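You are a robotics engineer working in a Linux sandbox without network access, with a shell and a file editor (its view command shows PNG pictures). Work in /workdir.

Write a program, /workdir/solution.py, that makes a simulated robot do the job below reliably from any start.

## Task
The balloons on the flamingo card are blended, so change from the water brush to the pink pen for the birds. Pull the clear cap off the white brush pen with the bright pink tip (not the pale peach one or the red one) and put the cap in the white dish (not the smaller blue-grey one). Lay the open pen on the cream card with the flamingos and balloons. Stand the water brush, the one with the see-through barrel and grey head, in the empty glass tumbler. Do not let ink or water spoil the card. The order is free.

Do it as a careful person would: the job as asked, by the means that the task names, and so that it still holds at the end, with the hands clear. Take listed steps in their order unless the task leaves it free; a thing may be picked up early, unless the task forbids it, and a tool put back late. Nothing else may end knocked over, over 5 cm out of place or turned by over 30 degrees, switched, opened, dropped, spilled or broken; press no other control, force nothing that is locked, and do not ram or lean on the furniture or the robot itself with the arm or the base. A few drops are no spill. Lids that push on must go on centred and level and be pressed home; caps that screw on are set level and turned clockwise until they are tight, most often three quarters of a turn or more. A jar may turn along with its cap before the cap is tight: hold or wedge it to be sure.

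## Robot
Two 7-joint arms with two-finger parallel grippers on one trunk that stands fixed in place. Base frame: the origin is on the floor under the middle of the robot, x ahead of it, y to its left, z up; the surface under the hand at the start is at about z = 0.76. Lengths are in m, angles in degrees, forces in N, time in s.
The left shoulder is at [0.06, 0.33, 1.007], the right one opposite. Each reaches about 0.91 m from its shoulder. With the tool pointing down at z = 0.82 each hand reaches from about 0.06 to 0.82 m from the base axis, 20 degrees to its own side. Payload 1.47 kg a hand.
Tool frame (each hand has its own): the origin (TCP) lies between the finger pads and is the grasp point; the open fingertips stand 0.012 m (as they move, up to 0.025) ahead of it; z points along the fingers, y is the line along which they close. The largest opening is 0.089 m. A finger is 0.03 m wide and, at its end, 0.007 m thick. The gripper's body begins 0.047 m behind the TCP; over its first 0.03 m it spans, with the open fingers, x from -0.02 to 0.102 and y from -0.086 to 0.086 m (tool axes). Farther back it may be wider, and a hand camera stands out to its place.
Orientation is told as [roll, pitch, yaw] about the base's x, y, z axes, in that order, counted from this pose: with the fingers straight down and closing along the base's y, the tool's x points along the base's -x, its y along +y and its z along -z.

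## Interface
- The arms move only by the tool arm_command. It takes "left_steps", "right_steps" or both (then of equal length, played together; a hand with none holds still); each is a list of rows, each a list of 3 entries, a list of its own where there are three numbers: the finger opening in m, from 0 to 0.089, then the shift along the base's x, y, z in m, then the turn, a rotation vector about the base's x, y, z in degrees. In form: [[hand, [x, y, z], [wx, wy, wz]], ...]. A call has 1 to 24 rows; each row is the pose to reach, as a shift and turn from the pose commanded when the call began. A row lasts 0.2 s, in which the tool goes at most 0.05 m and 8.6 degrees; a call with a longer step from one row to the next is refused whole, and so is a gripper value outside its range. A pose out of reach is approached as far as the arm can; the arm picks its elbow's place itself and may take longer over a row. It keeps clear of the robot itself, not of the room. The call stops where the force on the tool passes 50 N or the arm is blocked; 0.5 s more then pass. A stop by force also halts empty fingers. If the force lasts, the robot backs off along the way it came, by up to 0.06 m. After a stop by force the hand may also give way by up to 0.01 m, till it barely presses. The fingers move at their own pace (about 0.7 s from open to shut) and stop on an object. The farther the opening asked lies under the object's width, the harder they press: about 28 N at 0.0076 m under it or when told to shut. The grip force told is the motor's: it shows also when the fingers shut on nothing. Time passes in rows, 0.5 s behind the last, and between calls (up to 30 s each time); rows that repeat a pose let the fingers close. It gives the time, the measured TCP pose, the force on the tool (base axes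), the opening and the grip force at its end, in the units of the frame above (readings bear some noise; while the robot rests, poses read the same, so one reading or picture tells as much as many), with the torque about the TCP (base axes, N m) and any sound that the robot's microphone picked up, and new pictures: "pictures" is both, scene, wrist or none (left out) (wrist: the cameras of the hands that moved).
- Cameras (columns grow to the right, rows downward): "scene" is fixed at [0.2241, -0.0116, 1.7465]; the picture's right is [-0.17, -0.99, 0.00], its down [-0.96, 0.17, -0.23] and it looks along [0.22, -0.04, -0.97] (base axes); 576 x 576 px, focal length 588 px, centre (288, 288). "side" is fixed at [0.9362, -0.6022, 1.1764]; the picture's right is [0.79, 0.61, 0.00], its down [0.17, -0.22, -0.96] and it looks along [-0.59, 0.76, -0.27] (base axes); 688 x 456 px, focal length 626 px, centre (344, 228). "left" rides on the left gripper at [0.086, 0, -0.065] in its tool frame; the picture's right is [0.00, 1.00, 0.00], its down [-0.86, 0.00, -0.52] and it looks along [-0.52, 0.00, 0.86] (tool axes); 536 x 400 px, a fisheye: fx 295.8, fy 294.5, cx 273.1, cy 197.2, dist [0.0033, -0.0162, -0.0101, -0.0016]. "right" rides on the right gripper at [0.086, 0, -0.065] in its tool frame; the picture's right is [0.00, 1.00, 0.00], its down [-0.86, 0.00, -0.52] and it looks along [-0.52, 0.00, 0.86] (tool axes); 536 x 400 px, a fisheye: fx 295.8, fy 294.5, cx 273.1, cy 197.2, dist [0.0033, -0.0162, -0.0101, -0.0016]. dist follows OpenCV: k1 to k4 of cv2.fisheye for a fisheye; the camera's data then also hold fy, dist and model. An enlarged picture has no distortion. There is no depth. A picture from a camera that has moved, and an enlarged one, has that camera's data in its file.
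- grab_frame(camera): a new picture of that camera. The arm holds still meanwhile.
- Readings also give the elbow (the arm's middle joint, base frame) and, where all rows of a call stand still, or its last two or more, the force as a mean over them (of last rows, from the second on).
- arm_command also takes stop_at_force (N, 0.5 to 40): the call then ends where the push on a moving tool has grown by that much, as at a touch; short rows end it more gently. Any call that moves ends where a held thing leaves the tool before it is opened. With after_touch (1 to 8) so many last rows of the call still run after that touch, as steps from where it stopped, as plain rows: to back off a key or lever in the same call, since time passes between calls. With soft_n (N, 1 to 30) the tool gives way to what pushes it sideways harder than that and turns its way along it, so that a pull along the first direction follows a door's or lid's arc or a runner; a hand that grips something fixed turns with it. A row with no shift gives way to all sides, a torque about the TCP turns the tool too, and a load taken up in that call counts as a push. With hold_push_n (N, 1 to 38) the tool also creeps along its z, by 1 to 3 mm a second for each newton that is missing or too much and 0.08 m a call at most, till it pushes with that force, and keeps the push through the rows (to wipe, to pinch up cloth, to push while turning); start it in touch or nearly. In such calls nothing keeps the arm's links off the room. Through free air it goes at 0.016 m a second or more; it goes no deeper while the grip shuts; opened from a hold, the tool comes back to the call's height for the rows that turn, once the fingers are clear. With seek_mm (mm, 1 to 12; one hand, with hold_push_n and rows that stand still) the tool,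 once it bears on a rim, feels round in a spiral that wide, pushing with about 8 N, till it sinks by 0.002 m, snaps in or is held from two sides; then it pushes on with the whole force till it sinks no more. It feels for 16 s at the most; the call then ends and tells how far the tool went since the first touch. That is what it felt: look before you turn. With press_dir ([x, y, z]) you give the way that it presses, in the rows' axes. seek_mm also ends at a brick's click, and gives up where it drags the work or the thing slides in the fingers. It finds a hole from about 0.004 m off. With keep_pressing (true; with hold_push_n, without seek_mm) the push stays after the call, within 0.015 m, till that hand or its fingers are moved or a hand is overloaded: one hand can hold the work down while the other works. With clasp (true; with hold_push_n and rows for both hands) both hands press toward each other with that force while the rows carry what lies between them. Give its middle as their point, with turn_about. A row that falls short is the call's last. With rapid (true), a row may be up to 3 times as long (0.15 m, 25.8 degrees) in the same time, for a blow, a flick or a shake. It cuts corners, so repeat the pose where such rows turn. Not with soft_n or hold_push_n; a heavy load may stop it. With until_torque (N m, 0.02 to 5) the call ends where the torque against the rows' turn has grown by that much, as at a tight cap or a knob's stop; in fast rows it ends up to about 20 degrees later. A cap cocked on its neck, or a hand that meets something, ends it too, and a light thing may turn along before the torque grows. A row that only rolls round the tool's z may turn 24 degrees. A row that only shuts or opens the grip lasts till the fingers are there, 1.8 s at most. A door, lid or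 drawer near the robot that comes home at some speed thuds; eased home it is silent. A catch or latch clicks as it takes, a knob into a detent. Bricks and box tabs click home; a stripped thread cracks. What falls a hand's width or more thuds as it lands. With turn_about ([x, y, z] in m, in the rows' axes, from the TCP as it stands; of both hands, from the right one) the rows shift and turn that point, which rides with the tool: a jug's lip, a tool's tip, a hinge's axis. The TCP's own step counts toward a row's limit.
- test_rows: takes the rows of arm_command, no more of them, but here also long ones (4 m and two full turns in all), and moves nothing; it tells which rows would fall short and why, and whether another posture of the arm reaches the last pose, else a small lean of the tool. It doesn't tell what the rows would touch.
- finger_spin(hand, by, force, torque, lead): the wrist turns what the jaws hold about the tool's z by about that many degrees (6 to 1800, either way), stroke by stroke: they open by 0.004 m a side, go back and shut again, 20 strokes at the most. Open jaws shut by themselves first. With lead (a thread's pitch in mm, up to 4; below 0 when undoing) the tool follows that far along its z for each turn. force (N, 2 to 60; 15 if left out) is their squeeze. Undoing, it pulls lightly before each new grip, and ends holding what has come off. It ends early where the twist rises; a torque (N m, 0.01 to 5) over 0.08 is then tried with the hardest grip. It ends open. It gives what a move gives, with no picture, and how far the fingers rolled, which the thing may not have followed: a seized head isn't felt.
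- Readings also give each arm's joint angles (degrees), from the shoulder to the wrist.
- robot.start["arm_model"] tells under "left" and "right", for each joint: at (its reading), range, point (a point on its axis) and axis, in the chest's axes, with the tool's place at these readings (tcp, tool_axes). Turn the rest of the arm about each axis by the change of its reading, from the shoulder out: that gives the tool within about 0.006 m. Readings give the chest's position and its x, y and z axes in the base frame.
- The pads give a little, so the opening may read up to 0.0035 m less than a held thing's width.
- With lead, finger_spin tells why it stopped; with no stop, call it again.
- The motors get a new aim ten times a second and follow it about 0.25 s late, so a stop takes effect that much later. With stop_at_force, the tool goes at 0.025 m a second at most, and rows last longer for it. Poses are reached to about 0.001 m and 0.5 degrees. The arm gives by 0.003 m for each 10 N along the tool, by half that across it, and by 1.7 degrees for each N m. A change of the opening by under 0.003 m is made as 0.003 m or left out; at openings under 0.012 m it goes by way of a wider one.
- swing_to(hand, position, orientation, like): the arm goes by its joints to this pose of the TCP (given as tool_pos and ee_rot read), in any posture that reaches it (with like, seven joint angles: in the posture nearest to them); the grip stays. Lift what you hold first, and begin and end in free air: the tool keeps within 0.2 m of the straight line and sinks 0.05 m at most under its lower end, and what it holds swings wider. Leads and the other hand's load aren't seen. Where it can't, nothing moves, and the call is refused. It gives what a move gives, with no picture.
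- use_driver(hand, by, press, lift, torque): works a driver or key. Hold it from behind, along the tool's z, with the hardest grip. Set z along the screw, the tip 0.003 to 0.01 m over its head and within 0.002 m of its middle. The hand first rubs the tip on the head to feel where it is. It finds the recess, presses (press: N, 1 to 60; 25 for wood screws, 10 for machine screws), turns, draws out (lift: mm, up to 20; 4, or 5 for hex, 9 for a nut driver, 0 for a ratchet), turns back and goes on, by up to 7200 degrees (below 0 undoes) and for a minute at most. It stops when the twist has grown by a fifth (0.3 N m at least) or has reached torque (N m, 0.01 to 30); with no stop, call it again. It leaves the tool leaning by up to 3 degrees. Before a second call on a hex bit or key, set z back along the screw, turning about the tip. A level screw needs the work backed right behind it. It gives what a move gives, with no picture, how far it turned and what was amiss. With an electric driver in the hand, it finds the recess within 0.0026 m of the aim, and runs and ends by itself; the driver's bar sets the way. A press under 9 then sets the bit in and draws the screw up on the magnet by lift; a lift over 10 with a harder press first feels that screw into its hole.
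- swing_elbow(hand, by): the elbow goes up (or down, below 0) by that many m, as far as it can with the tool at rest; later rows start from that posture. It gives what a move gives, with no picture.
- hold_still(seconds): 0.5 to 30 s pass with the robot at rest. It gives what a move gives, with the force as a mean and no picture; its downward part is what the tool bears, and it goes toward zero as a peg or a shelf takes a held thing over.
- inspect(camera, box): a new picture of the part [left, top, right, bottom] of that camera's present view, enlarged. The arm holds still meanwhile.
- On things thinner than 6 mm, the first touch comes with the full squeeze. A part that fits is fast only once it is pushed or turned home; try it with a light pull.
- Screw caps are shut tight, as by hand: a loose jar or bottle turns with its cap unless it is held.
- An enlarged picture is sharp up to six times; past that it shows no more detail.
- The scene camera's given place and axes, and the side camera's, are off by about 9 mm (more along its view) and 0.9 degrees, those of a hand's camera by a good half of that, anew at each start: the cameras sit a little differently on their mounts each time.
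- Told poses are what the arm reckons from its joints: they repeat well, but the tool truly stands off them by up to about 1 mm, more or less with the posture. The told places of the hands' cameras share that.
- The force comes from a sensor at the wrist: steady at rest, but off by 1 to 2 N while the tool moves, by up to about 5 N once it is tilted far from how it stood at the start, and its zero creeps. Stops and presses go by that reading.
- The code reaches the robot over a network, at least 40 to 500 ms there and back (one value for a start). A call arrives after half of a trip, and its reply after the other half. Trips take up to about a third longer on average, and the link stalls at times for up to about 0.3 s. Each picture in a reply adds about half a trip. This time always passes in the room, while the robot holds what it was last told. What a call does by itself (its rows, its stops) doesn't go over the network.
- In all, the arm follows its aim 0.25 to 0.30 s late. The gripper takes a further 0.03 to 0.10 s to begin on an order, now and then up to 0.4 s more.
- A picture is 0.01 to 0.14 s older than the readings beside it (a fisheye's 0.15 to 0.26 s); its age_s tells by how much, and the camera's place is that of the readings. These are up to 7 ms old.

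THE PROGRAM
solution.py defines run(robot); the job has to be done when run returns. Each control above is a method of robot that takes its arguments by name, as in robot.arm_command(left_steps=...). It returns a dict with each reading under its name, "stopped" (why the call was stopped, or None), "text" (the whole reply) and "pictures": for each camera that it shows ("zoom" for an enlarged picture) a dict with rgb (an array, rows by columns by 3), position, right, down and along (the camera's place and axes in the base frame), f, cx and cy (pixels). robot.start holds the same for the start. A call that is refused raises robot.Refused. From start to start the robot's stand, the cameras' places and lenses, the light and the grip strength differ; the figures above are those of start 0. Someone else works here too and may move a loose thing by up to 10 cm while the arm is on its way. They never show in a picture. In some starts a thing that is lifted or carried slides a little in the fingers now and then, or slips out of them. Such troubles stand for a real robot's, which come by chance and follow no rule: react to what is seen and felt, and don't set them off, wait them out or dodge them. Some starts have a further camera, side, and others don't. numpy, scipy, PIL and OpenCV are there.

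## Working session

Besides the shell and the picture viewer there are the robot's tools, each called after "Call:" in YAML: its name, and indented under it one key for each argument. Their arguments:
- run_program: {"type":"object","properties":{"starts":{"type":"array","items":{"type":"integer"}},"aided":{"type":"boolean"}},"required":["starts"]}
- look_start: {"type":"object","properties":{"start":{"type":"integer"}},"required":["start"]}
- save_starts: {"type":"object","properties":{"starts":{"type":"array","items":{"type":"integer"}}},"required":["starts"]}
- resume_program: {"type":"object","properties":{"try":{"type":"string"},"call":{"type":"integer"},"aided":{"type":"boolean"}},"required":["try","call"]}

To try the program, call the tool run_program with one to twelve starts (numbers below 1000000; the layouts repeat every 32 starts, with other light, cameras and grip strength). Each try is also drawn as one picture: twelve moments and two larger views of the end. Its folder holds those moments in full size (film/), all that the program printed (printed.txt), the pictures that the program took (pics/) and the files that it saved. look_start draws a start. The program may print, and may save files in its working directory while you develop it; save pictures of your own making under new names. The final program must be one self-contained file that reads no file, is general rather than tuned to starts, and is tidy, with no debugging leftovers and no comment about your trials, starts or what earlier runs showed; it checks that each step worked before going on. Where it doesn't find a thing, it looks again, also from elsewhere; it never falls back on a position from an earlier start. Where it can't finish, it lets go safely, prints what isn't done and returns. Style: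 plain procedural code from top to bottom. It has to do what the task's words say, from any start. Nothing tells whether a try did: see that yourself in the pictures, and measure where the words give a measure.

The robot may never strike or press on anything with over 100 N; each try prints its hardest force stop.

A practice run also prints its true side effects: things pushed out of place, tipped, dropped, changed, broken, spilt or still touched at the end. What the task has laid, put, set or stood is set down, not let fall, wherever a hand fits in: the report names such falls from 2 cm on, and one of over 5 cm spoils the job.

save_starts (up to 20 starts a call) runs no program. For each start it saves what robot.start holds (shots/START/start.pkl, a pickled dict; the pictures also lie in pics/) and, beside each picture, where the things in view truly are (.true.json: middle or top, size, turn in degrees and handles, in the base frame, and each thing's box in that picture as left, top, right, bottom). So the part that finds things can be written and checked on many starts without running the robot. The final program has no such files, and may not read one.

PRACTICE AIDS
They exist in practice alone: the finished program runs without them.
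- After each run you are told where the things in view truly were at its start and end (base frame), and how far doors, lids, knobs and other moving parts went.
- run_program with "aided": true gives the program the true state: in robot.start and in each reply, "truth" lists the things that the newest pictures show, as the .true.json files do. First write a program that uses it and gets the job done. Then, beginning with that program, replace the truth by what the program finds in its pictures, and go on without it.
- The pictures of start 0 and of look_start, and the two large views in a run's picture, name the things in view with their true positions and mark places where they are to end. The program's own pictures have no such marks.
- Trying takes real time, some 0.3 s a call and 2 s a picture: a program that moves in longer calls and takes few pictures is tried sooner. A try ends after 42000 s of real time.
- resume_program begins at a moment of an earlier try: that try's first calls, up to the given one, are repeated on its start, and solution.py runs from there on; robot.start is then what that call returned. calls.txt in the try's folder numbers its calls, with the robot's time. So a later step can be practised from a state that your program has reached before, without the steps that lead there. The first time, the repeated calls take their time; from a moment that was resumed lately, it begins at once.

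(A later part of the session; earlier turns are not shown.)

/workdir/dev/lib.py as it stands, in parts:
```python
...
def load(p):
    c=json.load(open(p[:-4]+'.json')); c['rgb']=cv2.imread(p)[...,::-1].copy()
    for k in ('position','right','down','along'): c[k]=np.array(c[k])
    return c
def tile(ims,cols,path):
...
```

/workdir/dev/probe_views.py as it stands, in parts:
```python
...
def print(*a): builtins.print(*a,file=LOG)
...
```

Call:
run_program:
  starts: [25,26,27,28,29,30,31,1,2,3,6,7]
  aided: true

```text
start 25: the program ran to its end; ended at 13 s after 5 calls; force stops 0; side effects: none; picture: runs/015_start25/film.png
truly, at the start (base frame, m): foxglove brush pen middle [0.434, 0.144, 0.765], turned -90.0 degrees; flamingo card middle [0.769, 0.102, 0.765], its own corners [[0.707, 0.135, 0.765], [0.718, 0.053, 0.765], [0.83, 0.069, 0.765], [0.819, 0.15, 0.765]], 100% lying open; water brush middle [0.665, -0.005, 0.813], turned -90.0 degrees; tumbler middle [0.525, -0.09, 0.806], turned -90.0 degrees; pen cap middle [0.38, 0.155, 0.766], turned -90.0 degrees; brush head middle [0.665, -0.005, 0.881], turned -90.0 degrees; bead dish middle [0.525, 0.31, 0.776], turned -90.0 degrees
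truly, at the end (base frame, m): foxglove brush pen middle [0.434, 0.144, 0.765], turned -90.0 degrees; flamingo card middle [0.769, 0.102, 0.765], its own corners [[0.707, 0.135, 0.765], [0.718, 0.053, 0.765], [0.83, 0.069, 0.765], [0.819, 0.15, 0.765]], 100% lying open; water brush middle [0.665, -0.005, 0.813], turned -90.0 degrees; tumbler middle [0.525, -0.09, 0.806], turned -90.0 degrees; pen cap middle [0.38, 0.155, 0.766], turned -90.0 degrees; bead dish middle [0.525, 0.31, 0.776], turned -90.0 degrees; brush head middle [0.665, -0.005, 0.881], turned -90.0 degrees; pen cap middle [0.696, 0.2, 0.771], turned -103.0 degrees; pen cap middle [0.686, 0.246, 0.771], turned -105.0 degrees; pen cap middle [0.703, 0.254, 0.771], turned 72.0 degrees; harbour brush pen middle [0.739, 0.23, 0.77], turned -105.0 degrees; melon brush pen middle [0.749, 0.186, 0.77], turned -103.0 degrees; lagoon brush pen middle [0.756, 0.237, 0.77], turned 72.0 degrees; sponge middle [0.68, -0.325, 0.776]; blank white card middle [0.667, -0.166, 0.765], its own corners [[0.625, -0.222, 0.765], [0.707, -0.223, 0.765], [0.709, -0.11, 0.765], [0.627, -0.109, 0.765]], 100% lying open; blue card middle [0.685, 0.385, 0.76], its own corners [[0.626, 0.422, 0.76], [0.631, 0.34, 0.76], [0.744, 0.348, 0.76], [0.739, 0.43, 0.76]], 100% lying open

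start 26: the program ran to its end; ended at 17 s after 5 calls; force stops 0; side effects: none; picture: runs/015_start26/film.png
truly, at the start (base frame, m): foxglove brush pen middle [0.434, 0.094, 0.765], turned -90.0 degrees; flamingo card middle [0.769, 0.052, 0.765], its own corners [[0.707, 0.085, 0.765], [0.718, 0.003, 0.765], [0.83, 0.019, 0.765], [0.819, 0.1, 0.765]], 100% lying open; water brush middle [0.665, -0.055, 0.813], turned -90.0 degrees; tumbler middle [0.525, -0.14, 0.806], turned -90.0 degrees; pen cap middle [0.38, 0.105, 0.766], turned -90.0 degrees; bead dish middle [0.525, 0.26, 0.776], turned -90.0 degrees; brush head middle [0.665, -0.055, 0.881], turned -90.0 degrees
truly, at the end (base frame, m): foxglove brush pen middle [0.434, 0.094, 0.765], turned -90.0 degrees; flamingo card middle [0.769, 0.052, 0.765], its own corners [[0.707, 0.085, 0.765], [0.718, 0.003, 0.765], [0.83, 0.019, 0.765], [0.819, 0.1, 0.765]], 100% lying open; water brush middle [0.665, -0.055, 0.813], turned -90.0 degrees; tumbler middle [0.525, -0.14, 0.806], turned -90.0 degrees; pen cap middle [0.38, 0.105, 0.766], turned -90.0 degrees; bead dish middle [0.525, 0.26, 0.776], turned -90.0 degrees; brush head middle [0.665, -0.055, 0.881], turned -90.0 degrees; pen cap middle [0.696, 0.15, 0.771], turned -103.0 degrees; pen cap middle [0.686, 0.196, 0.771], turned -105.0 degrees; pen cap middle [0.703, 0.204, 0.771], turned 72.0 degrees; harbour brush pen middle [0.739, 0.18, 0.77], turned -105.0 degrees; melon brush pen middle [0.749, 0.136, 0.77], turned -103.0 degrees; lagoon brush pen middle [0.756, 0.187, 0.77], turned 72.0 degrees; blank white card middle [0.667, -0.216, 0.765], its own corners [[0.625, -0.272, 0.765], [0.707, -0.273, 0.765],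 [0.709, -0.16, 0.765], [0.627, -0.159, 0.765]], 100% lying open; blue card middle [0.685, 0.335, 0.76], its own corners [[0.626, 0.372, 0.76], [0.631, 0.29, 0.76], [0.744, 0.298, 0.76], [0.739, 0.38, 0.76]], 100% lying open; sponge middle [0.68, -0.375, 0.776]

start 27: the program ran to its end; ended at 16 s after 5 calls; force stops 0; side effects: none; picture: runs/015_start27/film.png
truly, at the start (base frame, m): foxglove brush pen middle [0.434, 0.144, 0.765], turned -90.0 degrees; flamingo card middle [0.769, 0.102, 0.765], its own corners [[0.707, 0.135, 0.765], [0.718, 0.053, 0.765], [0.83, 0.069, 0.765], [0.819, 0.15, 0.765]], 100% lying open; water brush middle [0.665, -0.005, 0.813], turned -90.0 degrees; tumbler middle [0.525, -0.09, 0.806], turned -90.0 degrees; pen cap middle [0.38, 0.155, 0.766], turned -90.0 degrees; brush head middle [0.665, -0.005, 0.881], turned -90.0 degrees; bead dish middle [0.525, 0.31, 0.776], turned -90.0 degrees
truly, at the end (base frame, m): foxglove brush pen middle [0.434, 0.144, 0.765], turned -90.0 degrees; flamingo card middle [0.769, 0.102, 0.765], its own corners [[0.707, 0.135, 0.765], [0.718, 0.053, 0.765], [0.83, 0.069, 0.765], [0.819, 0.15, 0.765]], 100% lying open; water brush middle [0.665, -0.005, 0.813], turned -90.0 degrees; tumbler middle [0.525, -0.09, 0.806], turned -90.0 degrees; pen cap middle [0.38, 0.155, 0.766], turned -90.0 degrees; bead dish middle [0.525, 0.31, 0.776], turned -90.0 degrees; brush head middle [0.665, -0.005, 0.881], turned -90.0 degrees; pen cap middle [0.696, 0.2, 0.771], turned -103.0 degrees; pen cap middle [0.686, 0.246, 0.771], turned -105.0 degrees; pen cap middle [0.703, 0.254, 0.771], turned 72.0 degrees; harbour brush pen middle [0.739, 0.23, 0.77], turned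 -105.0 degrees; melon brush pen middle [0.749, 0.186, 0.77], turned -103.0 degrees; lagoon brush pen middle [0.756, 0.237, 0.77], turned 72.0 degrees; sponge middle [0.68, -0.325, 0.776]; blank white card middle [0.667, -0.166, 0.765], its own corners [[0.625, -0.222, 0.765], [0.707, -0.223, 0.765], [0.709, -0.11, 0.765], [0.627, -0.109, 0.765]], 100% lying open; blue card middle [0.685, 0.385, 0.76], its own corners [[0.626, 0.422, 0.76], [0.631, 0.34, 0.76], [0.744, 0.348, 0.76], [0.739, 0.43, 0.76]], 100% lying open

start 28: the program ran to its end; ended at 14 s after 5 calls; force stops 0; side effects: none; picture: runs/015_start28/film.png
truly, at the start (base frame, m): foxglove brush pen middle [0.434, 0.094, 0.765], turned -90.0 degrees; flamingo card middle [0.769, 0.052, 0.765], its own corners [[0.707, 0.085, 0.765], [0.718, 0.003, 0.765], [0.83, 0.019, 0.765], [0.819, 0.1, 0.765]], 100% lying open; water brush middle [0.665, -0.055, 0.813], turned -90.0 degrees; tumbler middle [0.525, -0.14, 0.806], turned -90.0 degrees; pen cap middle [0.38, 0.105, 0.766], turned -90.0 degrees; brush head middle [0.665, -0.055, 0.881], turned -90.0 degrees; bead dish middle [0.525, 0.26, 0.776], turned -90.0 degrees; blank white card middle [0.667, -0.216, 0.765], its own corners [[0.625, -0.272, 0.765], [0.707, -0.273, 0.765], [0.709, -0.16, 0.765], [0.627, -0.159, 0.765]], 100% lying open; sponge middle [0.68, -0.375, 0.776]; pen cap middle [0.686, 0.196, 0.771], turned -105.0 degrees
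truly, at the end (base frame, m): foxglove brush pen middle [0.434, 0.094, 0.765], turned -90.0 degrees; flamingo card middle [0.769, 0.052, 0.765], its own corners [[0.707, 0.085, 0.765], [0.718, 0.003, 0.765], [0.83, 0.019, 0.765], [0.819, 0.1, 0.765]], 100% lying open; water brush middle [0.665, -0.055, 0.813], turned -90.0 degrees; tumbler middle [0.525, -0.14, 0.806], turned -90.0 degrees; pen cap middle [0.38, 0.105, 0.766], turned -90.0 degrees; bead dish middle [0.525, 0.26, 0.776], turned -90.0 degrees; brush head middle [0.665, -0.055, 0.881], turned -90.0 degrees; pen cap middle [0.696, 0.15, 0.771], turned -103.0 degrees; pen cap middle [0.686, 0.196, 0.771], turned -105.0 degrees; pen cap middle [0.703, 0.204, 0.771], turned 72.0 degrees; harbour brush pen middle [0.739, 0.18, 0.77], turned -105.0 degrees; melon brush pen middle [0.749, 0.136, 0.77], turned -103.0 degrees; lagoon brush pen middle [0.756, 0.187, 0.77], turned 72.0 degrees; blank white card middle [0.667, -0.216, 0.765], its own corners [[0.625, -0.272, 0.765], [0.707, -0.273, 0.765], [0.709, -0.16, 0.765], [0.627, -0.159, 0.765]], 100% lying open; blue card middle [0.685, 0.335, 0.76], its own corners [[0.626, 0.372, 0.76], [0.631, 0.29, 0.76], [0.744, 0.298, 0.76], [0.739, 0.38, 0.76]], 100% lying open; sponge middle [0.68, -0.375, 0.776]

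start 29: the program ran to its end; ended at 16 s after 5 calls; force stops 0; side effects: none; picture: runs/015_start29/film.png
truly, at the start (base frame, m): foxglove brush pen middle [0.434, 0.094, 0.765], turned -90.0 degrees; flamingo card middle [0.769, 0.052, 0.765], its own corners [[0.707, 0.085, 0.765], [0.718, 0.003, 0.765], [0.83, 0.019, 0.765], [0.819, 0.1, 0.765]], 100% lying open; water brush middle [0.665, -0.055, 0.813], turned -90.0 degrees; tumbler middle [0.525, -0.14, 0.806], turned -90.0 degrees; pen cap middle [0.38, 0.105, 0.766], turned -90.0 degrees; bead dish middle [0.525, 0.26, 0.776], turned -90.0 degrees; brush head middle [0.665, -0.055, 0.881], turned -90.0 degrees
truly, at the end (base frame, m): foxglove brush pen middle [0.434, 0.094, 0.765], turned -90.0 degrees; flamingo card middle [0.769, 0.052, 0.765], its own corners [[0.707, 0.085, 0.765], [0.718, 0.003, 0.765], [0.83, 0.019, 0.765], [0.819, 0.1, 0.765]], 100% lying open; water brush middle [0.665, -0.055, 0.813], turned -90.0 degrees; tumbler middle [0.525, -0.14, 0.806], turned -90.0 degrees; pen cap middle [0.38, 0.105, 0.766], turned -90.0 degrees; bead dish middle [0.525, 0.26, 0.776], turned -90.0 degrees; brush head middle [0.665, -0.055, 0.881], turned -90.0 degrees; pen cap middle [0.696, 0.15, 0.771], turned -103.0 degrees; pen cap middle [0.686, 0.196, 0.771], turned -105.0 degrees; pen cap middle [0.703, 0.204, 0.771], turned 72.0 degrees; harbour brush pen middle [0.739, 0.18, 0.77], turned -105.0 degrees; melon brush pen middle [0.749, 0.136, 0.77], turned -103.0 degrees; lagoon brush pen middle [0.756, 0.187, 0.77], turned 72.0 degrees; blank white card middle [0.667, -0.216, 0.765], its own corners [[0.625, -0.272, 0.765], [0.707, -0.273, 0.765],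 [0.709, -0.16, 0.765], [0.627, -0.159, 0.765]], 100% lying open; blue card middle [0.685, 0.335, 0.76], its own corners [[0.626, 0.372, 0.76], [0.631, 0.29, 0.76], [0.744, 0.298, 0.76], [0.739, 0.38, 0.76]], 100% lying open; sponge middle [0.68, -0.375, 0.776]

start 30: the program ran to its end; ended at 15 s after 5 calls; force stops 0; side effects: none; picture: runs/015_start30/film.png
truly, at the start (base frame, m): foxglove brush pen middle [0.434, 0.094, 0.765], turned -90.0 degrees; flamingo card middle [0.769, 0.052, 0.765], its own corners [[0.707, 0.085, 0.765], [0.718, 0.004, 0.765], [0.83, 0.019, 0.765], [0.819, 0.1, 0.765]], 100% lying open; water brush middle [0.665, -0.055, 0.813], turned -90.0 degrees; tumbler middle [0.525, -0.14, 0.806], turned -90.0 degrees; pen cap middle [0.38, 0.105, 0.766], turned -90.0 degrees; bead dish middle [0.525, 0.26, 0.776], turned -90.0 degrees; brush head middle [0.665, -0.055, 0.881], turned -90.0 degrees
truly, at the end (base frame, m): foxglove brush pen middle [0.434, 0.094, 0.765], turned -90.0 degrees; flamingo card middle [0.769, 0.052, 0.765], its own corners [[0.707, 0.085, 0.765], [0.718, 0.004, 0.765], [0.83, 0.019, 0.765], [0.819, 0.1, 0.765]], 100% lying open; water brush middle [0.665, -0.055, 0.813], turned -90.0 degrees; tumbler middle [0.525, -0.14, 0.806], turned -90.0 degrees; pen cap middle [0.38, 0.105, 0.766], turned -90.0 degrees; bead dish middle [0.525, 0.26, 0.776], turned -90.0 degrees; brush head middle [0.665, -0.055, 0.881], turned -90.0 degrees; pen cap middle [0.696, 0.15, 0.771], turned -103.0 degrees; pen cap middle [0.686, 0.196, 0.771], turned -105.0 degrees; pen cap middle [0.703, 0.204, 0.771], turned 72.0 degrees; harbour brush pen middle [0.738, 0.18, 0.77], turned -105.0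 degrees; melon brush pen middle [0.749, 0.136, 0.77], turned -103.0 degrees; lagoon brush pen middle [0.756, 0.188, 0.77], turned 72.0 degrees; blank white card middle [0.667, -0.216, 0.765], its own corners [[0.625, -0.272, 0.765], [0.707, -0.273, 0.765], [0.709, -0.16, 0.765], [0.627, -0.159, 0.765]], 100% lying open; blue card middle [0.685, 0.335, 0.76], its own corners [[0.626, 0.372, 0.76], [0.631, 0.29, 0.76], [0.744, 0.298, 0.76], [0.739, 0.38, 0.76]], 100% lying open; sponge middle [0.68, -0.375, 0.776]

start 31: the program ran to its end; ended at 14 s after 5 calls; force stops 0; side effects: none; picture: runs/015_start31/film.png
truly, at the start (base frame, m): foxglove brush pen middle [0.434, 0.094, 0.765], turned -90.0 degrees; flamingo card middle [0.769, 0.052, 0.765], its own corners [[0.707, 0.085, 0.765], [0.718, 0.003, 0.765], [0.83, 0.019, 0.765], [0.819, 0.1, 0.765]], 100% lying open; water brush middle [0.665, -0.055, 0.813], turned -90.0 degrees; tumbler middle [0.525, -0.14, 0.806], turned -90.0 degrees; pen cap middle [0.38, 0.105, 0.766], turned -90.0 degrees; bead dish middle [0.525, 0.26, 0.776], turned -90.0 degrees; brush head middle [0.665, -0.055, 0.881], turned -90.0 degrees
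truly, at the end (base frame, m): foxglove brush pen middle [0.434, 0.094, 0.765], turned -90.0 degrees; flamingo card middle [0.769, 0.052, 0.765], its own corners [[0.707, 0.085, 0.765], [0.718, 0.003, 0.765], [0.83, 0.019, 0.765], [0.819, 0.1, 0.765]], 100% lying open; water brush middle [0.665, -0.055, 0.813], turned -90.0 degrees; tumbler middle [0.525, -0.14, 0.806], turned -90.0 degrees; pen cap middle [0.38, 0.105, 0.766], turned -90.0 degrees; bead dish middle [0.525, 0.26, 0.776], turned -90.0 degrees; brush head middle [0.665, -0.055, 0.881], turned -90.0 degrees; pen cap middle [0.696, 0.15, 0.771], turned -103.0 degrees; pen cap middle [0.686, 0.196, 0.771], turned -105.0 degrees; pen cap middle [0.703, 0.204, 0.771], turned 72.0 degrees; harbour brush pen middle [0.739, 0.18, 0.77], turned -105.0 degrees; melon brush pen middle [0.749, 0.136, 0.77], turned -103.0 degrees; lagoon brush pen middle [0.756, 0.187, 0.77], turned 72.0 degrees; blank white card middle [0.667, -0.216, 0.765], its own corners [[0.625, -0.272, 0.765], [0.707, -0.273, 0.765], [0.709, -0.16, 0.765], [0.627, -0.159, 0.765]], 100% lying open; blue card middle [0.685, 0.335, 0.76], its own corners [[0.626, 0.372, 0.76], [0.631, 0.29, 0.76], [0.744, 0.298, 0.76], [0.739, 0.38, 0.76]], 100% lying open; sponge middle [0.68, -0.375, 0.776]

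start 1: the program ran to its end; ended at 15 s after 5 calls; force stops 0; side effects: none; picture: runs/015_start1/film.png
truly, at the start (base frame, m): foxglove brush pen middle [0.434, 0.044, 0.765], turned -90.0 degrees; flamingo card middle [0.769, 0.002, 0.765], its own corners [[0.707, 0.035, 0.765], [0.718, -0.047, 0.765], [0.83, -0.031, 0.765], [0.819, 0.05, 0.765]], 100% lying open; water brush middle [0.665, -0.105, 0.813], turned -90.0 degrees; tumbler middle [0.525, -0.19, 0.806], turned -90.0 degrees; brush head middle [0.665, -0.105, 0.881], turned -90.0 degrees; pen cap middle [0.38, 0.055, 0.766], turned -90.0 degrees; bead dish middle [0.525, 0.21, 0.776], turned -90.0 degrees; blank white card middle [0.667, -0.266, 0.765], its own corners [[0.625, -0.322, 0.765], [0.707, -0.323, 0.765], [0.709, -0.21, 0.765], [0.627, -0.209, 0.765]], 100% lying open
truly, at the end (base frame, m): foxglove brush pen middle [0.434, 0.044, 0.765], turned -90.0 degrees; flamingo card middle [0.769, 0.002, 0.765], its own corners [[0.707, 0.035, 0.765], [0.718, -0.047, 0.765], [0.83, -0.031, 0.765], [0.819, 0.05, 0.765]], 100% lying open; water brush middle [0.665, -0.105, 0.813], turned -90.0 degrees; tumbler middle [0.525, -0.19, 0.806], turned -90.0 degrees; pen cap middle [0.38, 0.055, 0.766], turned -90.0 degrees; bead dish middle [0.525, 0.21, 0.776], turned -90.0 degrees; brush head middle [0.665, -0.105, 0.881], turned -90.0 degrees; pen cap middle [0.696, 0.1, 0.771], turned -103.0 degrees; pen cap middle [0.686, 0.146, 0.771], turned -105.0 degrees; pen cap middle [0.703, 0.154, 0.771], turned 72.0 degrees; harbour brush pen middle [0.739, 0.13, 0.77], turned -105.0 degrees; melon brush pen middle [0.749, 0.086, 0.77], turned -103.0 degrees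; lagoon brush pen middle [0.756, 0.137, 0.77], turned 72.0 degrees; blank white card middle [0.667, -0.266, 0.765], its own corners [[0.625, -0.322, 0.765], [0.707, -0.323, 0.765], [0.709, -0.21, 0.765], [0.627, -0.209, 0.765]], 100% lying open; blue card middle [0.685, 0.285, 0.76], its own corners [[0.626, 0.322, 0.76], [0.631, 0.24, 0.76], [0.744, 0.248, 0.76], [0.739, 0.33, 0.76]], 100% lying open; glass craft mat middle [0.8, -0.071, 0.762], turned -90.0 degrees

start 2: the program ran to its end; ended at 15 s after 5 calls; force stops 0; side effects: none; picture: runs/015_start2/film.png
truly, at the start (base frame, m): foxglove brush pen middle [0.384, 0.044, 0.765], turned -90.0 degrees; flamingo card middle [0.719, 0.002, 0.765], its own corners [[0.657, 0.035, 0.765], [0.668, -0.047, 0.765], [0.78, -0.031, 0.765], [0.769, 0.05, 0.765]], 100% lying open; water brush middle [0.615, -0.105, 0.813], turned -90.0 degrees; tumbler middle [0.475, -0.19, 0.806], turned -90.0 degrees; brush head middle [0.615, -0.105, 0.881], turned -90.0 degrees; blank white card middle [0.617, -0.266, 0.765], its own corners [[0.575, -0.322, 0.765], [0.657, -0.323, 0.765], [0.659, -0.21, 0.765], [0.577, -0.209, 0.765]], 100% lying open; pen cap middle [0.33, 0.055, 0.766], turned -90.0 degrees; bead dish middle [0.475, 0.21, 0.776], turned -90.0 degrees; sponge middle [0.63, -0.425, 0.776]; terry cloth middle [0.744, -0.168, 0.772], its own corners [[0.756, -0.073, 0.768], [0.729, -0.219, 0.768], [0.731, -0.302, 0.772], [0.704, -0.091, 0.781]], 52% lying open; pen cap middle [0.636, 0.146, 0.771], turned -105.0 degrees; pen cap middle [0.646, 0.1, 0.771], turned -103.0 degrees
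truly, at the end (base frame, m): foxglove brush pen middle [0.384, 0.044, 0.765], turned -90.0 degrees; flamingo card middle [0.719, 0.002, 0.765], its own corners [[0.657, 0.035, 0.765], [0.668, -0.047, 0.765], [0.78, -0.031, 0.765], [0.769, 0.05, 0.765]], 100% lying open; water brush middle [0.615, -0.105, 0.813], turned -90.0 degrees; tumbler middle [0.475, -0.19, 0.806], turned -90.0 degrees; pen cap middle [0.33, 0.055, 0.766], turned -90.0 degrees; bead dish middle [0.475, 0.21, 0.776], turned -90.0 degrees; brush head middle [0.615, -0.105, 0.881], turned -90.0 degrees; pen cap middle [0.646, 0.1, 0.771], turned -103.0 degrees; pen cap middle [0.636, 0.146, 0.771], turned -105.0 degrees; pen cap middle [0.653, 0.154, 0.771], turned 72.0 degrees; blank white card middle [0.617, -0.266, 0.765], its own corners [[0.575, -0.322, 0.765], [0.657, -0.323, 0.765], [0.659, -0.21, 0.765], [0.577, -0.209, 0.765]], 100% lying open; harbour brush pen middle [0.689, 0.13, 0.77], turned -105.0 degrees; melon brush pen middle [0.699, 0.086, 0.77], turned -103.0 degrees; lagoon brush pen middle [0.706, 0.137, 0.77], turned 72.0 degrees; blue card middle [0.635, 0.285, 0.76], its own corners [[0.576, 0.322, 0.76], [0.581, 0.24, 0.76], [0.694, 0.248, 0.76], [0.689, 0.33, 0.76]], 100% lying open; sponge middle [0.63, -0.425, 0.776]

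start 3: the program ran to its end; ended at 13 s after 5 calls; force stops 0; side effects: none; picture: runs/015_start3/film.png
truly, at the start (base frame, m): foxglove brush pen middle [0.434, 0.144, 0.765], turned -90.0 degrees; flamingo card middle [0.769, 0.102, 0.765], its own corners [[0.707, 0.135, 0.765], [0.718, 0.053, 0.765], [0.83, 0.069, 0.765], [0.819, 0.15, 0.765]], 100% lying open; water brush middle [0.665, -0.005, 0.813], turned -90.0 degrees; tumbler middle [0.525, -0.09, 0.806], turned -90.0 degrees; pen cap middle [0.38, 0.155, 0.766], turned -90.0 degrees; brush head middle [0.665, -0.005, 0.881], turned -90.0 degrees; bead dish middle [0.525, 0.31, 0.776], turned -90.0 degrees
truly, at the end (base frame, m): foxglove brush pen middle [0.434, 0.144, 0.765], turned -90.0 degrees; flamingo card middle [0.769, 0.102, 0.765], its own corners [[0.707, 0.135, 0.765], [0.718, 0.053, 0.765], [0.83, 0.069, 0.765], [0.819, 0.15, 0.765]], 100% lying open; water brush middle [0.665, -0.005, 0.813], turned -90.0 degrees; tumbler middle [0.525, -0.09, 0.806], turned -90.0 degrees; pen cap middle [0.38, 0.155, 0.766], turned -90.0 degrees; bead dish middle [0.525, 0.31, 0.776], turned -90.0 degrees; brush head middle [0.665, -0.005, 0.881], turned -90.0 degrees; pen cap middle [0.696, 0.2, 0.771], turned -103.0 degrees; pen cap middle [0.686, 0.246, 0.771], turned -105.0 degrees; pen cap middle [0.703, 0.254, 0.771], turned 72.0 degrees; harbour brush pen middle [0.739, 0.23, 0.77], turned -105.0 degrees; melon brush pen middle [0.749, 0.186, 0.77], turned -103.0 degrees; lagoon brush pen middle [0.756, 0.237, 0.77], turned 72.0 degrees; sponge middle [0.68, -0.325, 0.776]; blank white card middle [0.667, -0.166, 0.765], its own corners [[0.625, -0.222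, 0.765], [0.707, -0.223, 0.765], [0.709, -0.11, 0.765], [0.627, -0.109, 0.765]], 100% lying open; blue card middle [0.685, 0.385, 0.76], its own corners [[0.626, 0.422, 0.76], [0.631, 0.34, 0.76], [0.744, 0.348, 0.76], [0.739, 0.43, 0.76]], 100% lying open

start 6: the program ran to its end; ended at 16 s after 5 calls; force stops 0; side effects: none; picture: runs/015_start6/film.png
truly, at the start (base frame, m): foxglove brush pen middle [0.434, 0.044, 0.765], turned -90.0 degrees; flamingo card middle [0.769, 0.002, 0.765], its own corners [[0.707, 0.035, 0.765], [0.718, -0.047, 0.765], [0.83, -0.031, 0.765], [0.819, 0.05, 0.765]], 100% lying open; water brush middle [0.665, -0.105, 0.813], turned -90.0 degrees; tumbler middle [0.525, -0.19, 0.806], turned -90.0 degrees; brush head middle [0.665, -0.105, 0.881], turned -90.0 degrees; blank white card middle [0.667, -0.266, 0.765], its own corners [[0.625, -0.322, 0.765], [0.707, -0.323, 0.765], [0.709, -0.21, 0.765], [0.627, -0.209, 0.765]], 100% lying open; pen cap middle [0.38, 0.055, 0.766], turned -90.0 degrees; bead dish middle [0.525, 0.21, 0.776], turned -90.0 degrees; sponge middle [0.68, -0.425, 0.776]
truly, at the end (base frame, m): foxglove brush pen middle [0.434, 0.044, 0.765], turned -90.0 degrees; flamingo card middle [0.769, 0.002, 0.765], its own corners [[0.707, 0.035, 0.765], [0.718, -0.047, 0.765], [0.83, -0.031, 0.765], [0.819, 0.05, 0.765]], 100% lying open; water brush middle [0.665, -0.105, 0.813], turned -90.0 degrees; tumbler middle [0.525, -0.19, 0.806], turned -90.0 degrees; pen cap middle [0.38, 0.055, 0.766], turned -90.0 degrees; bead dish middle [0.525, 0.21, 0.776], turned -90.0 degrees; brush head middle [0.665, -0.105, 0.881], turned -90.0 degrees; pen cap middle [0.696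, 0.1, 0.771], turned -103.0 degrees; pen cap middle [0.686, 0.146, 0.771], turned -105.0 degrees; pen cap middle [0.703, 0.154, 0.771], turned 72.0 degrees; harbour brush pen middle [0.739, 0.13, 0.77], turned -105.0 degrees; melon brush pen middle [0.749, 0.086, 0.77], turned -103.0 degrees; lagoon brush pen middle [0.756, 0.137, 0.77], turned 72.0 degrees; blank white card middle [0.667, -0.266, 0.765], its own corners [[0.625, -0.322, 0.765], [0.707, -0.323, 0.765], [0.709, -0.21, 0.765], [0.627, -0.209, 0.765]], 100% lying open; blue card middle [0.685, 0.285, 0.76], its own corners [[0.626, 0.322, 0.76], [0.631, 0.24, 0.76], [0.744, 0.248, 0.76], [0.739, 0.33, 0.76]], 100% lying open; glass craft mat middle [0.8, -0.071, 0.762], turned -90.0 degrees

start 7: the program ran to its end; ended at 14 s after 5 calls; force stops 0; side effects: none; picture: runs/015_start7/film.png
truly, at the start (base frame, m): foxglove brush pen middle [0.384, 0.044, 0.765], turned -90.0 degrees; flamingo card middle [0.719, 0.002, 0.765], its own corners [[0.657, 0.035, 0.765], [0.668, -0.047, 0.765], [0.78, -0.031, 0.765], [0.769, 0.05, 0.765]], 100% lying open; water brush middle [0.615, -0.105, 0.813], turned -90.0 degrees; tumbler middle [0.475, -0.19, 0.806], turned -90.0 degrees; pen cap middle [0.33, 0.055, 0.766], turned -90.0 degrees; bead dish middle [0.475, 0.21, 0.776], turned -90.0 degrees; brush head middle [0.615, -0.105, 0.881], turned -90.0 degrees; pen cap middle [0.636, 0.146, 0.771], turned -105.0 degrees; pen cap middle [0.646, 0.1, 0.771], turned -103.0 degrees
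truly, at the end (base frame, m): foxglove brush pen middle [0.384, 0.044, 0.765], turned -90.0 degrees; flamingo card middle [0.719, 0.002, 0.765], its own corners [[0.657, 0.035, 0.765], [0.668, -0.047, 0.765], [0.78, -0.031, 0.765], [0.769, 0.05, 0.765]], 100% lying open; water brush middle [0.615, -0.105, 0.813], turned -90.0 degrees; tumbler middle [0.475, -0.19, 0.806], turned -90.0 degrees; pen cap middle [0.33, 0.055, 0.766], turned -90.0 degrees; bead dish middle [0.475, 0.21, 0.776], turned -90.0 degrees; brush head middle [0.615, -0.105, 0.881], turned -90.0 degrees; pen cap middle [0.646, 0.1, 0.771], turned -103.0 degrees; pen cap middle [0.636, 0.146, 0.771], turned -105.0 degrees; pen cap middle [0.653, 0.154, 0.771], turned 72.0 degrees; blank white card middle [0.617, -0.266, 0.765], its own corners [[0.575, -0.322, 0.765], [0.657, -0.323, 0.765], [0.659, -0.21, 0.765], [0.577, -0.209, 0.765]], 100% lying open; harbour brush pen middle [0.689, 0.13, 0.77], turned -105.0 degrees; melon brush pen middle [0.699, 0.086, 0.77], turned -103.0 degrees; lagoon brush pen middle [0.706, 0.137, 0.77], turned 72.0 degrees; blue card middle [0.635, 0.285, 0.76], its own corners [[0.576, 0.322, 0.76], [0.581, 0.24, 0.76], [0.694, 0.248, 0.76], [0.689, 0.33, 0.76]], 100% lying open; sponge middle [0.63, -0.425, 0.776]
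```

```bash
cd /workdir && cat runs/015_start2/log.txt | cut -c1-170 && cat >> dev/lib.py <<'E'
def sets(): return {int(p.split('start')[1].split('/')[0]):pickle.load(open(p,'rb')) for p in sorted(glob.glob('/workdir/runs/015_*/views.pkl'))}
E
cd dev && cat > t2.py <<'E'
from lib import *
D=sets()
ims=[]
for n in (1,28):
    d=D[n]
    for h in ('left','right'):
        ims+=[d[k][h]['rgb'] for k in ('far','near')]
        ims.append(np.max([d[k][h]['rgb'] for k in ('start','far','near')],0))
tile([cv2.resize(i,None,fx=.85,fy=.85,interpolation=cv2.INTER_AREA) for i in ims],3,'a.png')
E
python3 t2.py
```

```text
 []
  t 2.9 left err [-0.6 -0.9  0.4] [180.   -0.   -0.1] F [0.2, 0.0, -0.1] o 0.0888 0.1 [  33.   13.  -22.   84.    4.   85. -169.]
  t 2.9 right err [0.2 0.4 0.7] [179.9  -0.    0. ] F [0.1, -0.1, 0.1] o 0.0888 0.0 [ 138.  -30. -102.   82.  -30.   91. -146.]
far []
  t 5.4 left err [0.2 0.3 0.7] [180.   14.8   0. ] F [-0.4, 0.0, 0.1] o 0.0888 0.1 [  35.  -12.  -18.  117.    1.   89. -162.]
  t 5.4 right err [-0.7 -0.2 -1.1] [180.   14.9  -0.1] F [0.3, 0.0, -0.4] o 0.0888 0.0 [  93.  -32.  -62.  116.  -19.   92. -141.]
near []
  t 8.8 right err [ 0.2 -0.1  0.1] [172.  -20.    0.2] F [0.0, 0.4, 0.5] o 0.0499 0.1 [ 152.  -26. -117.  104.  -45.   54. -119.]
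  t 8.8 left err [ 0.   1.2 -1.4] [-179.9   14.9    0. ] F [-0.1, -0.3, -0.1] o 0.0888 0.0 [  35.  -12.  -18.  117.    1.   89. -162.]
brush []
  t 11.0 right err [ 0.2 -0.3  0.4] [168.8 -20.1  -0.2] F [-0.4, 0.0, 0.1] o 0.0499 0.1 [ 148.   29. -130.  138.   18.   44. -161.]
  t 11.0 left err [ 0.  -0.6 -0.1] [180.   14.9   0. ] F [-0.2, -0.3, -0.3] o 0.0888 0.0 [  35.  -12.  -18.  117.    1.   89. -162.]
glass []
  t 14.4 left err [0.5 1.2 0.8] [168.7  20.1  -0. ] F [-0.4, -0.4, -0.2] o 0.0405 0.0 [  46.   17.  -11.  112.   12.   70. -162.]
  t 14.4 right err [ 0.2  1.2 -0.2] [-179.9   15.1    0.1] F [0.3, -0.1, 0.0] o 0.0888 0.0 [ 141.    4. -133.  108.    5.   90. -173.]
pen []
```

View /workdir/view/a.png

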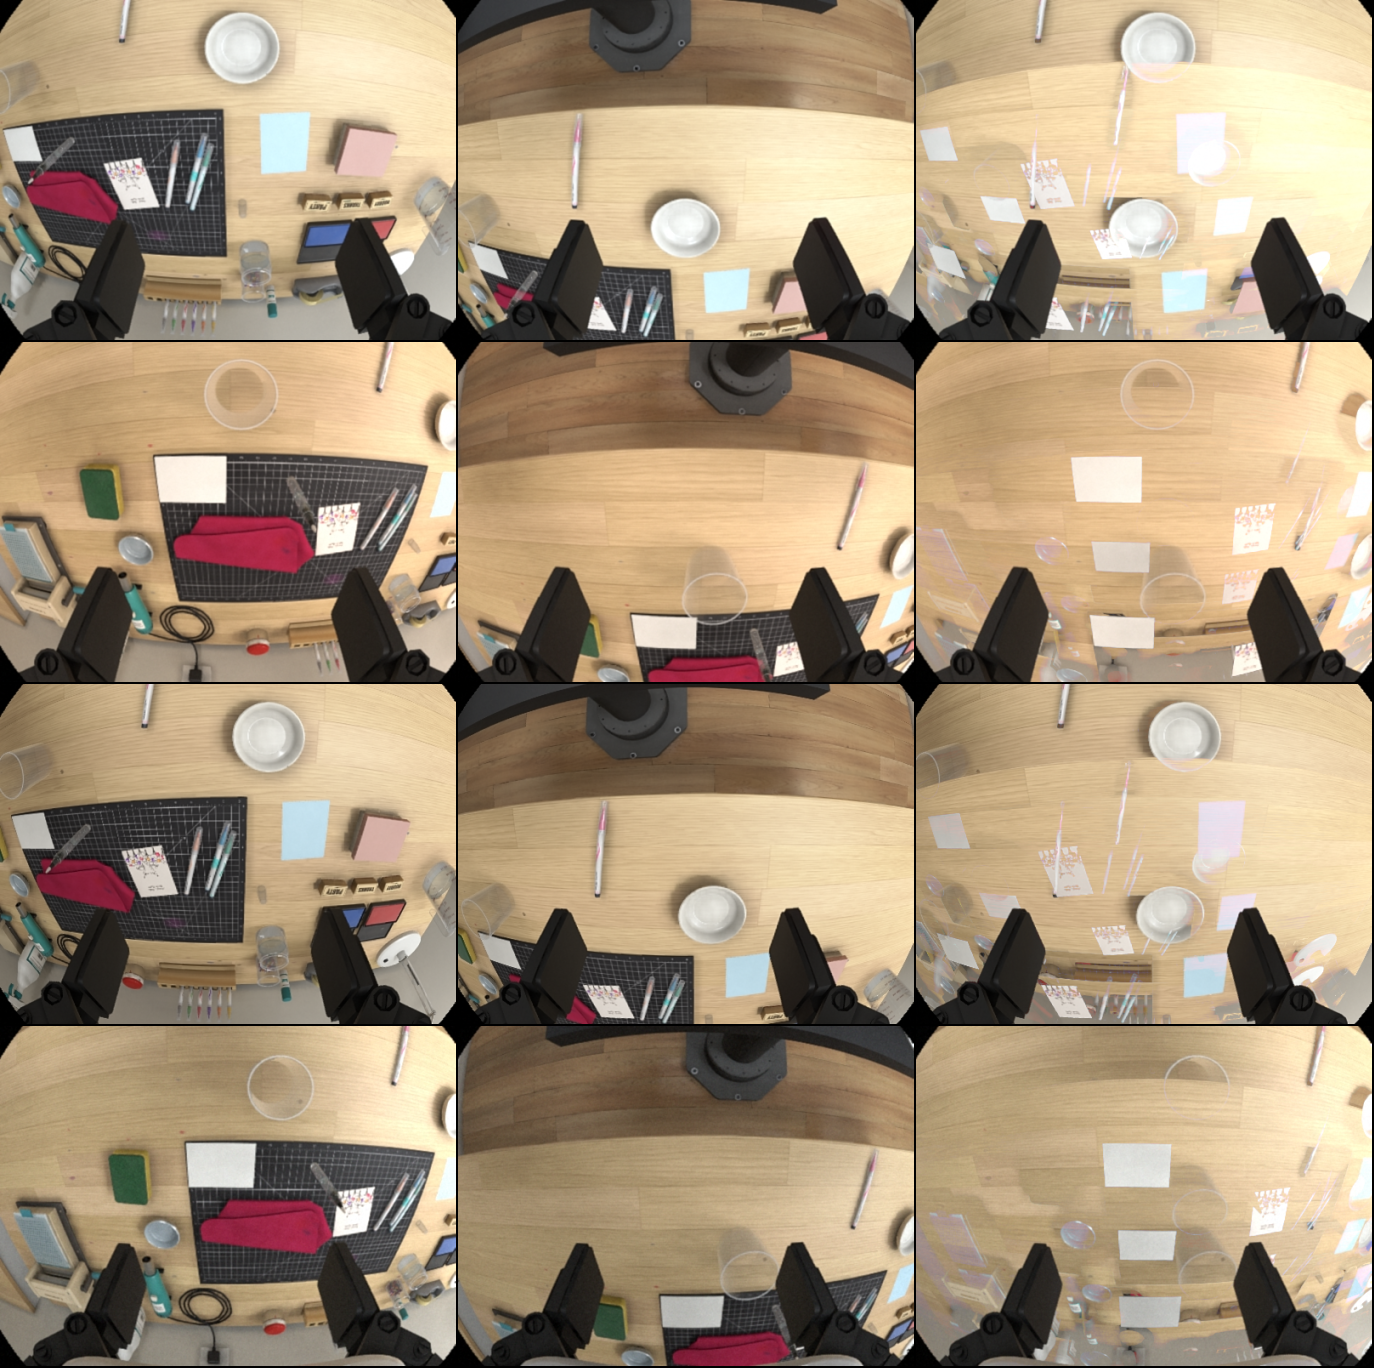

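```bash
cd /workdir/dev && cat > t3.py <<'E'
from lib import *
from scipy.optimize import least_squares
D=sets()
def rays(c,uv):
    K=np.array([[c['f'],0,c['cx']],[0,c['fy'],c['cy']],[0,0,1]])
    n=cv2.fisheye.undistortPoints(np.array(uv,float).reshape(-1,1,2),K,np.array(c['dist'])).reshape(-1,2)
    d=np.c_[n,np.ones(len(n))]; return d/np.linalg.norm(d,axis=1)[:,None]
def A(c): return np.array([c['right'],c['down'],c['along']]).T
def proj(c,P):
    d=(P-c['position'])@A(c); x,y,z=d[...,0],d[...,1],d[...,2]
    r=np.hypot(x,y)+1e-12;t=np.arctan2(r,z);k=c['dist']
    td=t*(1+k[0]*t**2+k[1]*t**4+k[2]*t**6+k[3]*t**8); td=np.where(t<1.1,td,9)
    return np.stack([c['cx']+c['f']*td*x/r,c['cy']+c['fy']*td*y/r],-1).astype(np.float32)
def corners(pics):
    g=np.max([p['rgb'].max(2) for p in pics],0).astype(np.float32)
    thr=0.55*np.median(g)
    m=cv2.morphologyEx((g<thr).astype(np.uint8),cv2.MORPH_OPEN,np.ones((5,5)))
    n,l=cv2.connectedComponents(m); out=[]
    for u0,s in ((130,1),(425,-1)):
        k=np.bincount(l[300:350,u0-25:u0+25].ravel(),minlength=2)[1:].argmax()+1
        v,u=np.nonzero((l==k)&(abs(np.arange(536)-u0)<70)[None])
        sc=s*u*0.6-v; i=np.argsort(sc)[-3:]; out.append([u[i].mean(),v[i].mean()])
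    return np.array(out)
sift=cv2.SIFT_create(contrastThreshold=0.01)
X,Y=np.meshgrid(np.arange(.3,.95,.001),np.arange(-.5,.5,.001),indexing='ij'); P=np.dstack([X,Y,0*X+.762])
R={}
for n,d in D.items():
    sh=np.array(d['truth']['dish']['centre'])-[.475,.26,.776]
    V=[(h,d[k][h]) for k in ('start','far','near','brush','glass','pen') for h in ('left','right') if not(h=='left' and k in('brush','glass'))]
    F=[]
    for h,c in V:
        uv=proj(c,P); im=cv2.remap(cv2.cvtColor(c['rgb'],cv2.COLOR_RGB2GRAY),uv,None,cv2.INTER_LINEAR)
        kp,de=sift.detectAndCompute(im,None); q=np.array([k.pt for k in kp]); w=np.c_[.3+q[:,1]*.001,-.5+q[:,0]*.001,np.full(len(q),.762)]
        F.append((w,de,rays(c,proj(c,w))))
    M=[]
    for i in range(len(V)):
        for j in range(i):
            m=[a for a,b in cv2.BFMatcher().knnMatch(F[i][1],F[j][1],k=2) if a.distance<.75*b.distance and np.linalg.norm(F[i][0][a.queryIdx]-F[j][0][a.trainIdx])<.03]
            if len(m)>3:
                a=[x.queryIdx for x in m]; b=[x.trainIdx for x in m]; w=F[i][0][a]-sh
                z=np.where((w[:,0]>.575)&(w[:,0]<.92)&(w[:,1]>-.275)&(w[:,1]<.235),.765,.76)
                M.append((i,j,F[i][2][a],F[j][2][b],z))
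    def hit(i,r,z,x):
        h,c=V[i]; e=x[:6] if h=='left' else x[6:]
        o=c['position']+A(c)@e[:3]; dd=r@(A(c)@Rot.from_rotvec(e[3:]).as_matrix()).T
        return (o+dd*((z-o[2])/dd[:,2])[:,None])[:,:2]
    f=lambda x:np.concatenate([(hit(i,a,z,x)-hit(j,b,z,x)).ravel()*1000 for i,j,a,b,z in M])
    x=least_squares(f,np.zeros(12),loss='soft_l1',x_scale=.01).x; x=least_squares(f,x,loss='cauchy',f_scale=.6,x_scale=.01).x
    for h,e in (('left',x[:6]),('right',x[6:])):
        cn=corners([d[k][h] for k in ('start','far','near')]); R[n,h]=(e,rays(d['far'][h],cn))
        print(n,h,np.round(e[:3]*1000,1),np.round(np.degrees(e[3:]),2),np.round(cn.ravel()),len(f(x)),round(np.median(abs(f(x))),2))
pickle.dump(R,open('calib.pkl','wb'))
E
time python3 t3.py
```

```text
1 left [-5.7 -0.8  8.7] [-0.48  0.15  0.21] [146. 259. 418. 257.] 4886 1.06
1 right [-2.4 -0.5 16.1] [ 0.11  0.34 -0.09] [130. 266. 416. 266.] 4886 1.06
2 left [15.7  5.7  2. ] [ 0.26 -0.69  0.08] [142. 257. 395. 258.] 4704 1.17
2 right [ 7.8  1.8 -4.3] [-0.3  -0.    0.61] [160. 254. 400. 250.] 4704 1.17
25 left [-18.4  -0.7   3.5] [-0.36  0.44  0.1 ] [140. 259. 398. 259.] 3176 1.52
25 right [-18.9  -4.1  -3.5] [0.53 0.47 0.47] [149. 270. 389. 269.] 3176 1.52
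26 left [-2.3 -3.6  6.2] [-0.02  0.47 -0.2 ] [149. 269. 412. 269.] 3456 1.07
26 right [ 2.2 -2.6 -5.7] [-0.47  0.43  0.14] [151. 261. 388. 261.] 3456 1.07
27 left [-1.5 -2.7  0. ] [ 0.06 -0.13 -0.07] [145. 268. 394. 270.] 3082 1.09
27 right [3.5 2.7 0.3] [-0.39  0.16 -0.31] [134. 243. 384. 246.] 3082 1.09
28 left [ 6.5 -3.9  4.3] [-0.15  0.22  0.72] [127. 265. 386. 265.] 4346 1.8
28 right [-7.4  1.7 -5.2] [0.51 1.1  0.56] [152. 256. 393. 255.] 4346 1.8
29 left [-1.8  2.7 -7.4] [-0.57 -0.31  0.04] [160. 247. 396. 247.] 3214 0.94
29 right [-4.6  0.3 -0.9] [ 0.42  0.09 -0.15] [154. 254. 401. 255.] 3214 0.94
3 left [ 6.7 12.  -2.4] [-0.32  0.26 -0.5 ] [153. 239. 395. 240.] 3734 2.11
3 right [ 8.6  9.4 10. ] [1.04 0.95 0.15] [127. 278. 393. 277.] 3734 2.11
30 left [-2.   3.2  8.8] [0.07 0.58 0.63] [139. 263. 410. 260.] 3132 1.37
30 right [-4.6  4.5  7.8] [-0.38  0.46  0.03] [143. 247. 406. 248.] 3132 1.37
31 left [20.  -0.2 -3. ] [-0.42  0.15  0.12] [143. 249. 394. 249.] 3852 1.64
31 right [14.2 -2.9 -1.7] [-0.38  0.74 -0.41] [145. 264. 392. 265.] 3852 1.64
6 left [ -2.8  11.  -11.8] [-0.03  0.21  0.4 ] [157. 237. 387. 236.] 3866 1.04
6 right [-2.5  1.5 -5.8] [-0.41 -0.14  0.69] [155. 252. 391. 250.] 3866 1.04
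7 left [28.2  9.6 -5.1] [ 1.04  0.   -0.6 ] [154. 258. 395. 260.] 3970 2.29
7 right [22.3  5.   2. ] [-0.43  0.56  0.79] [151. 253. 403. 251.] 3970 2.29
real	1m19.534s
user	1m40.128s
sys	0m3.191s
```

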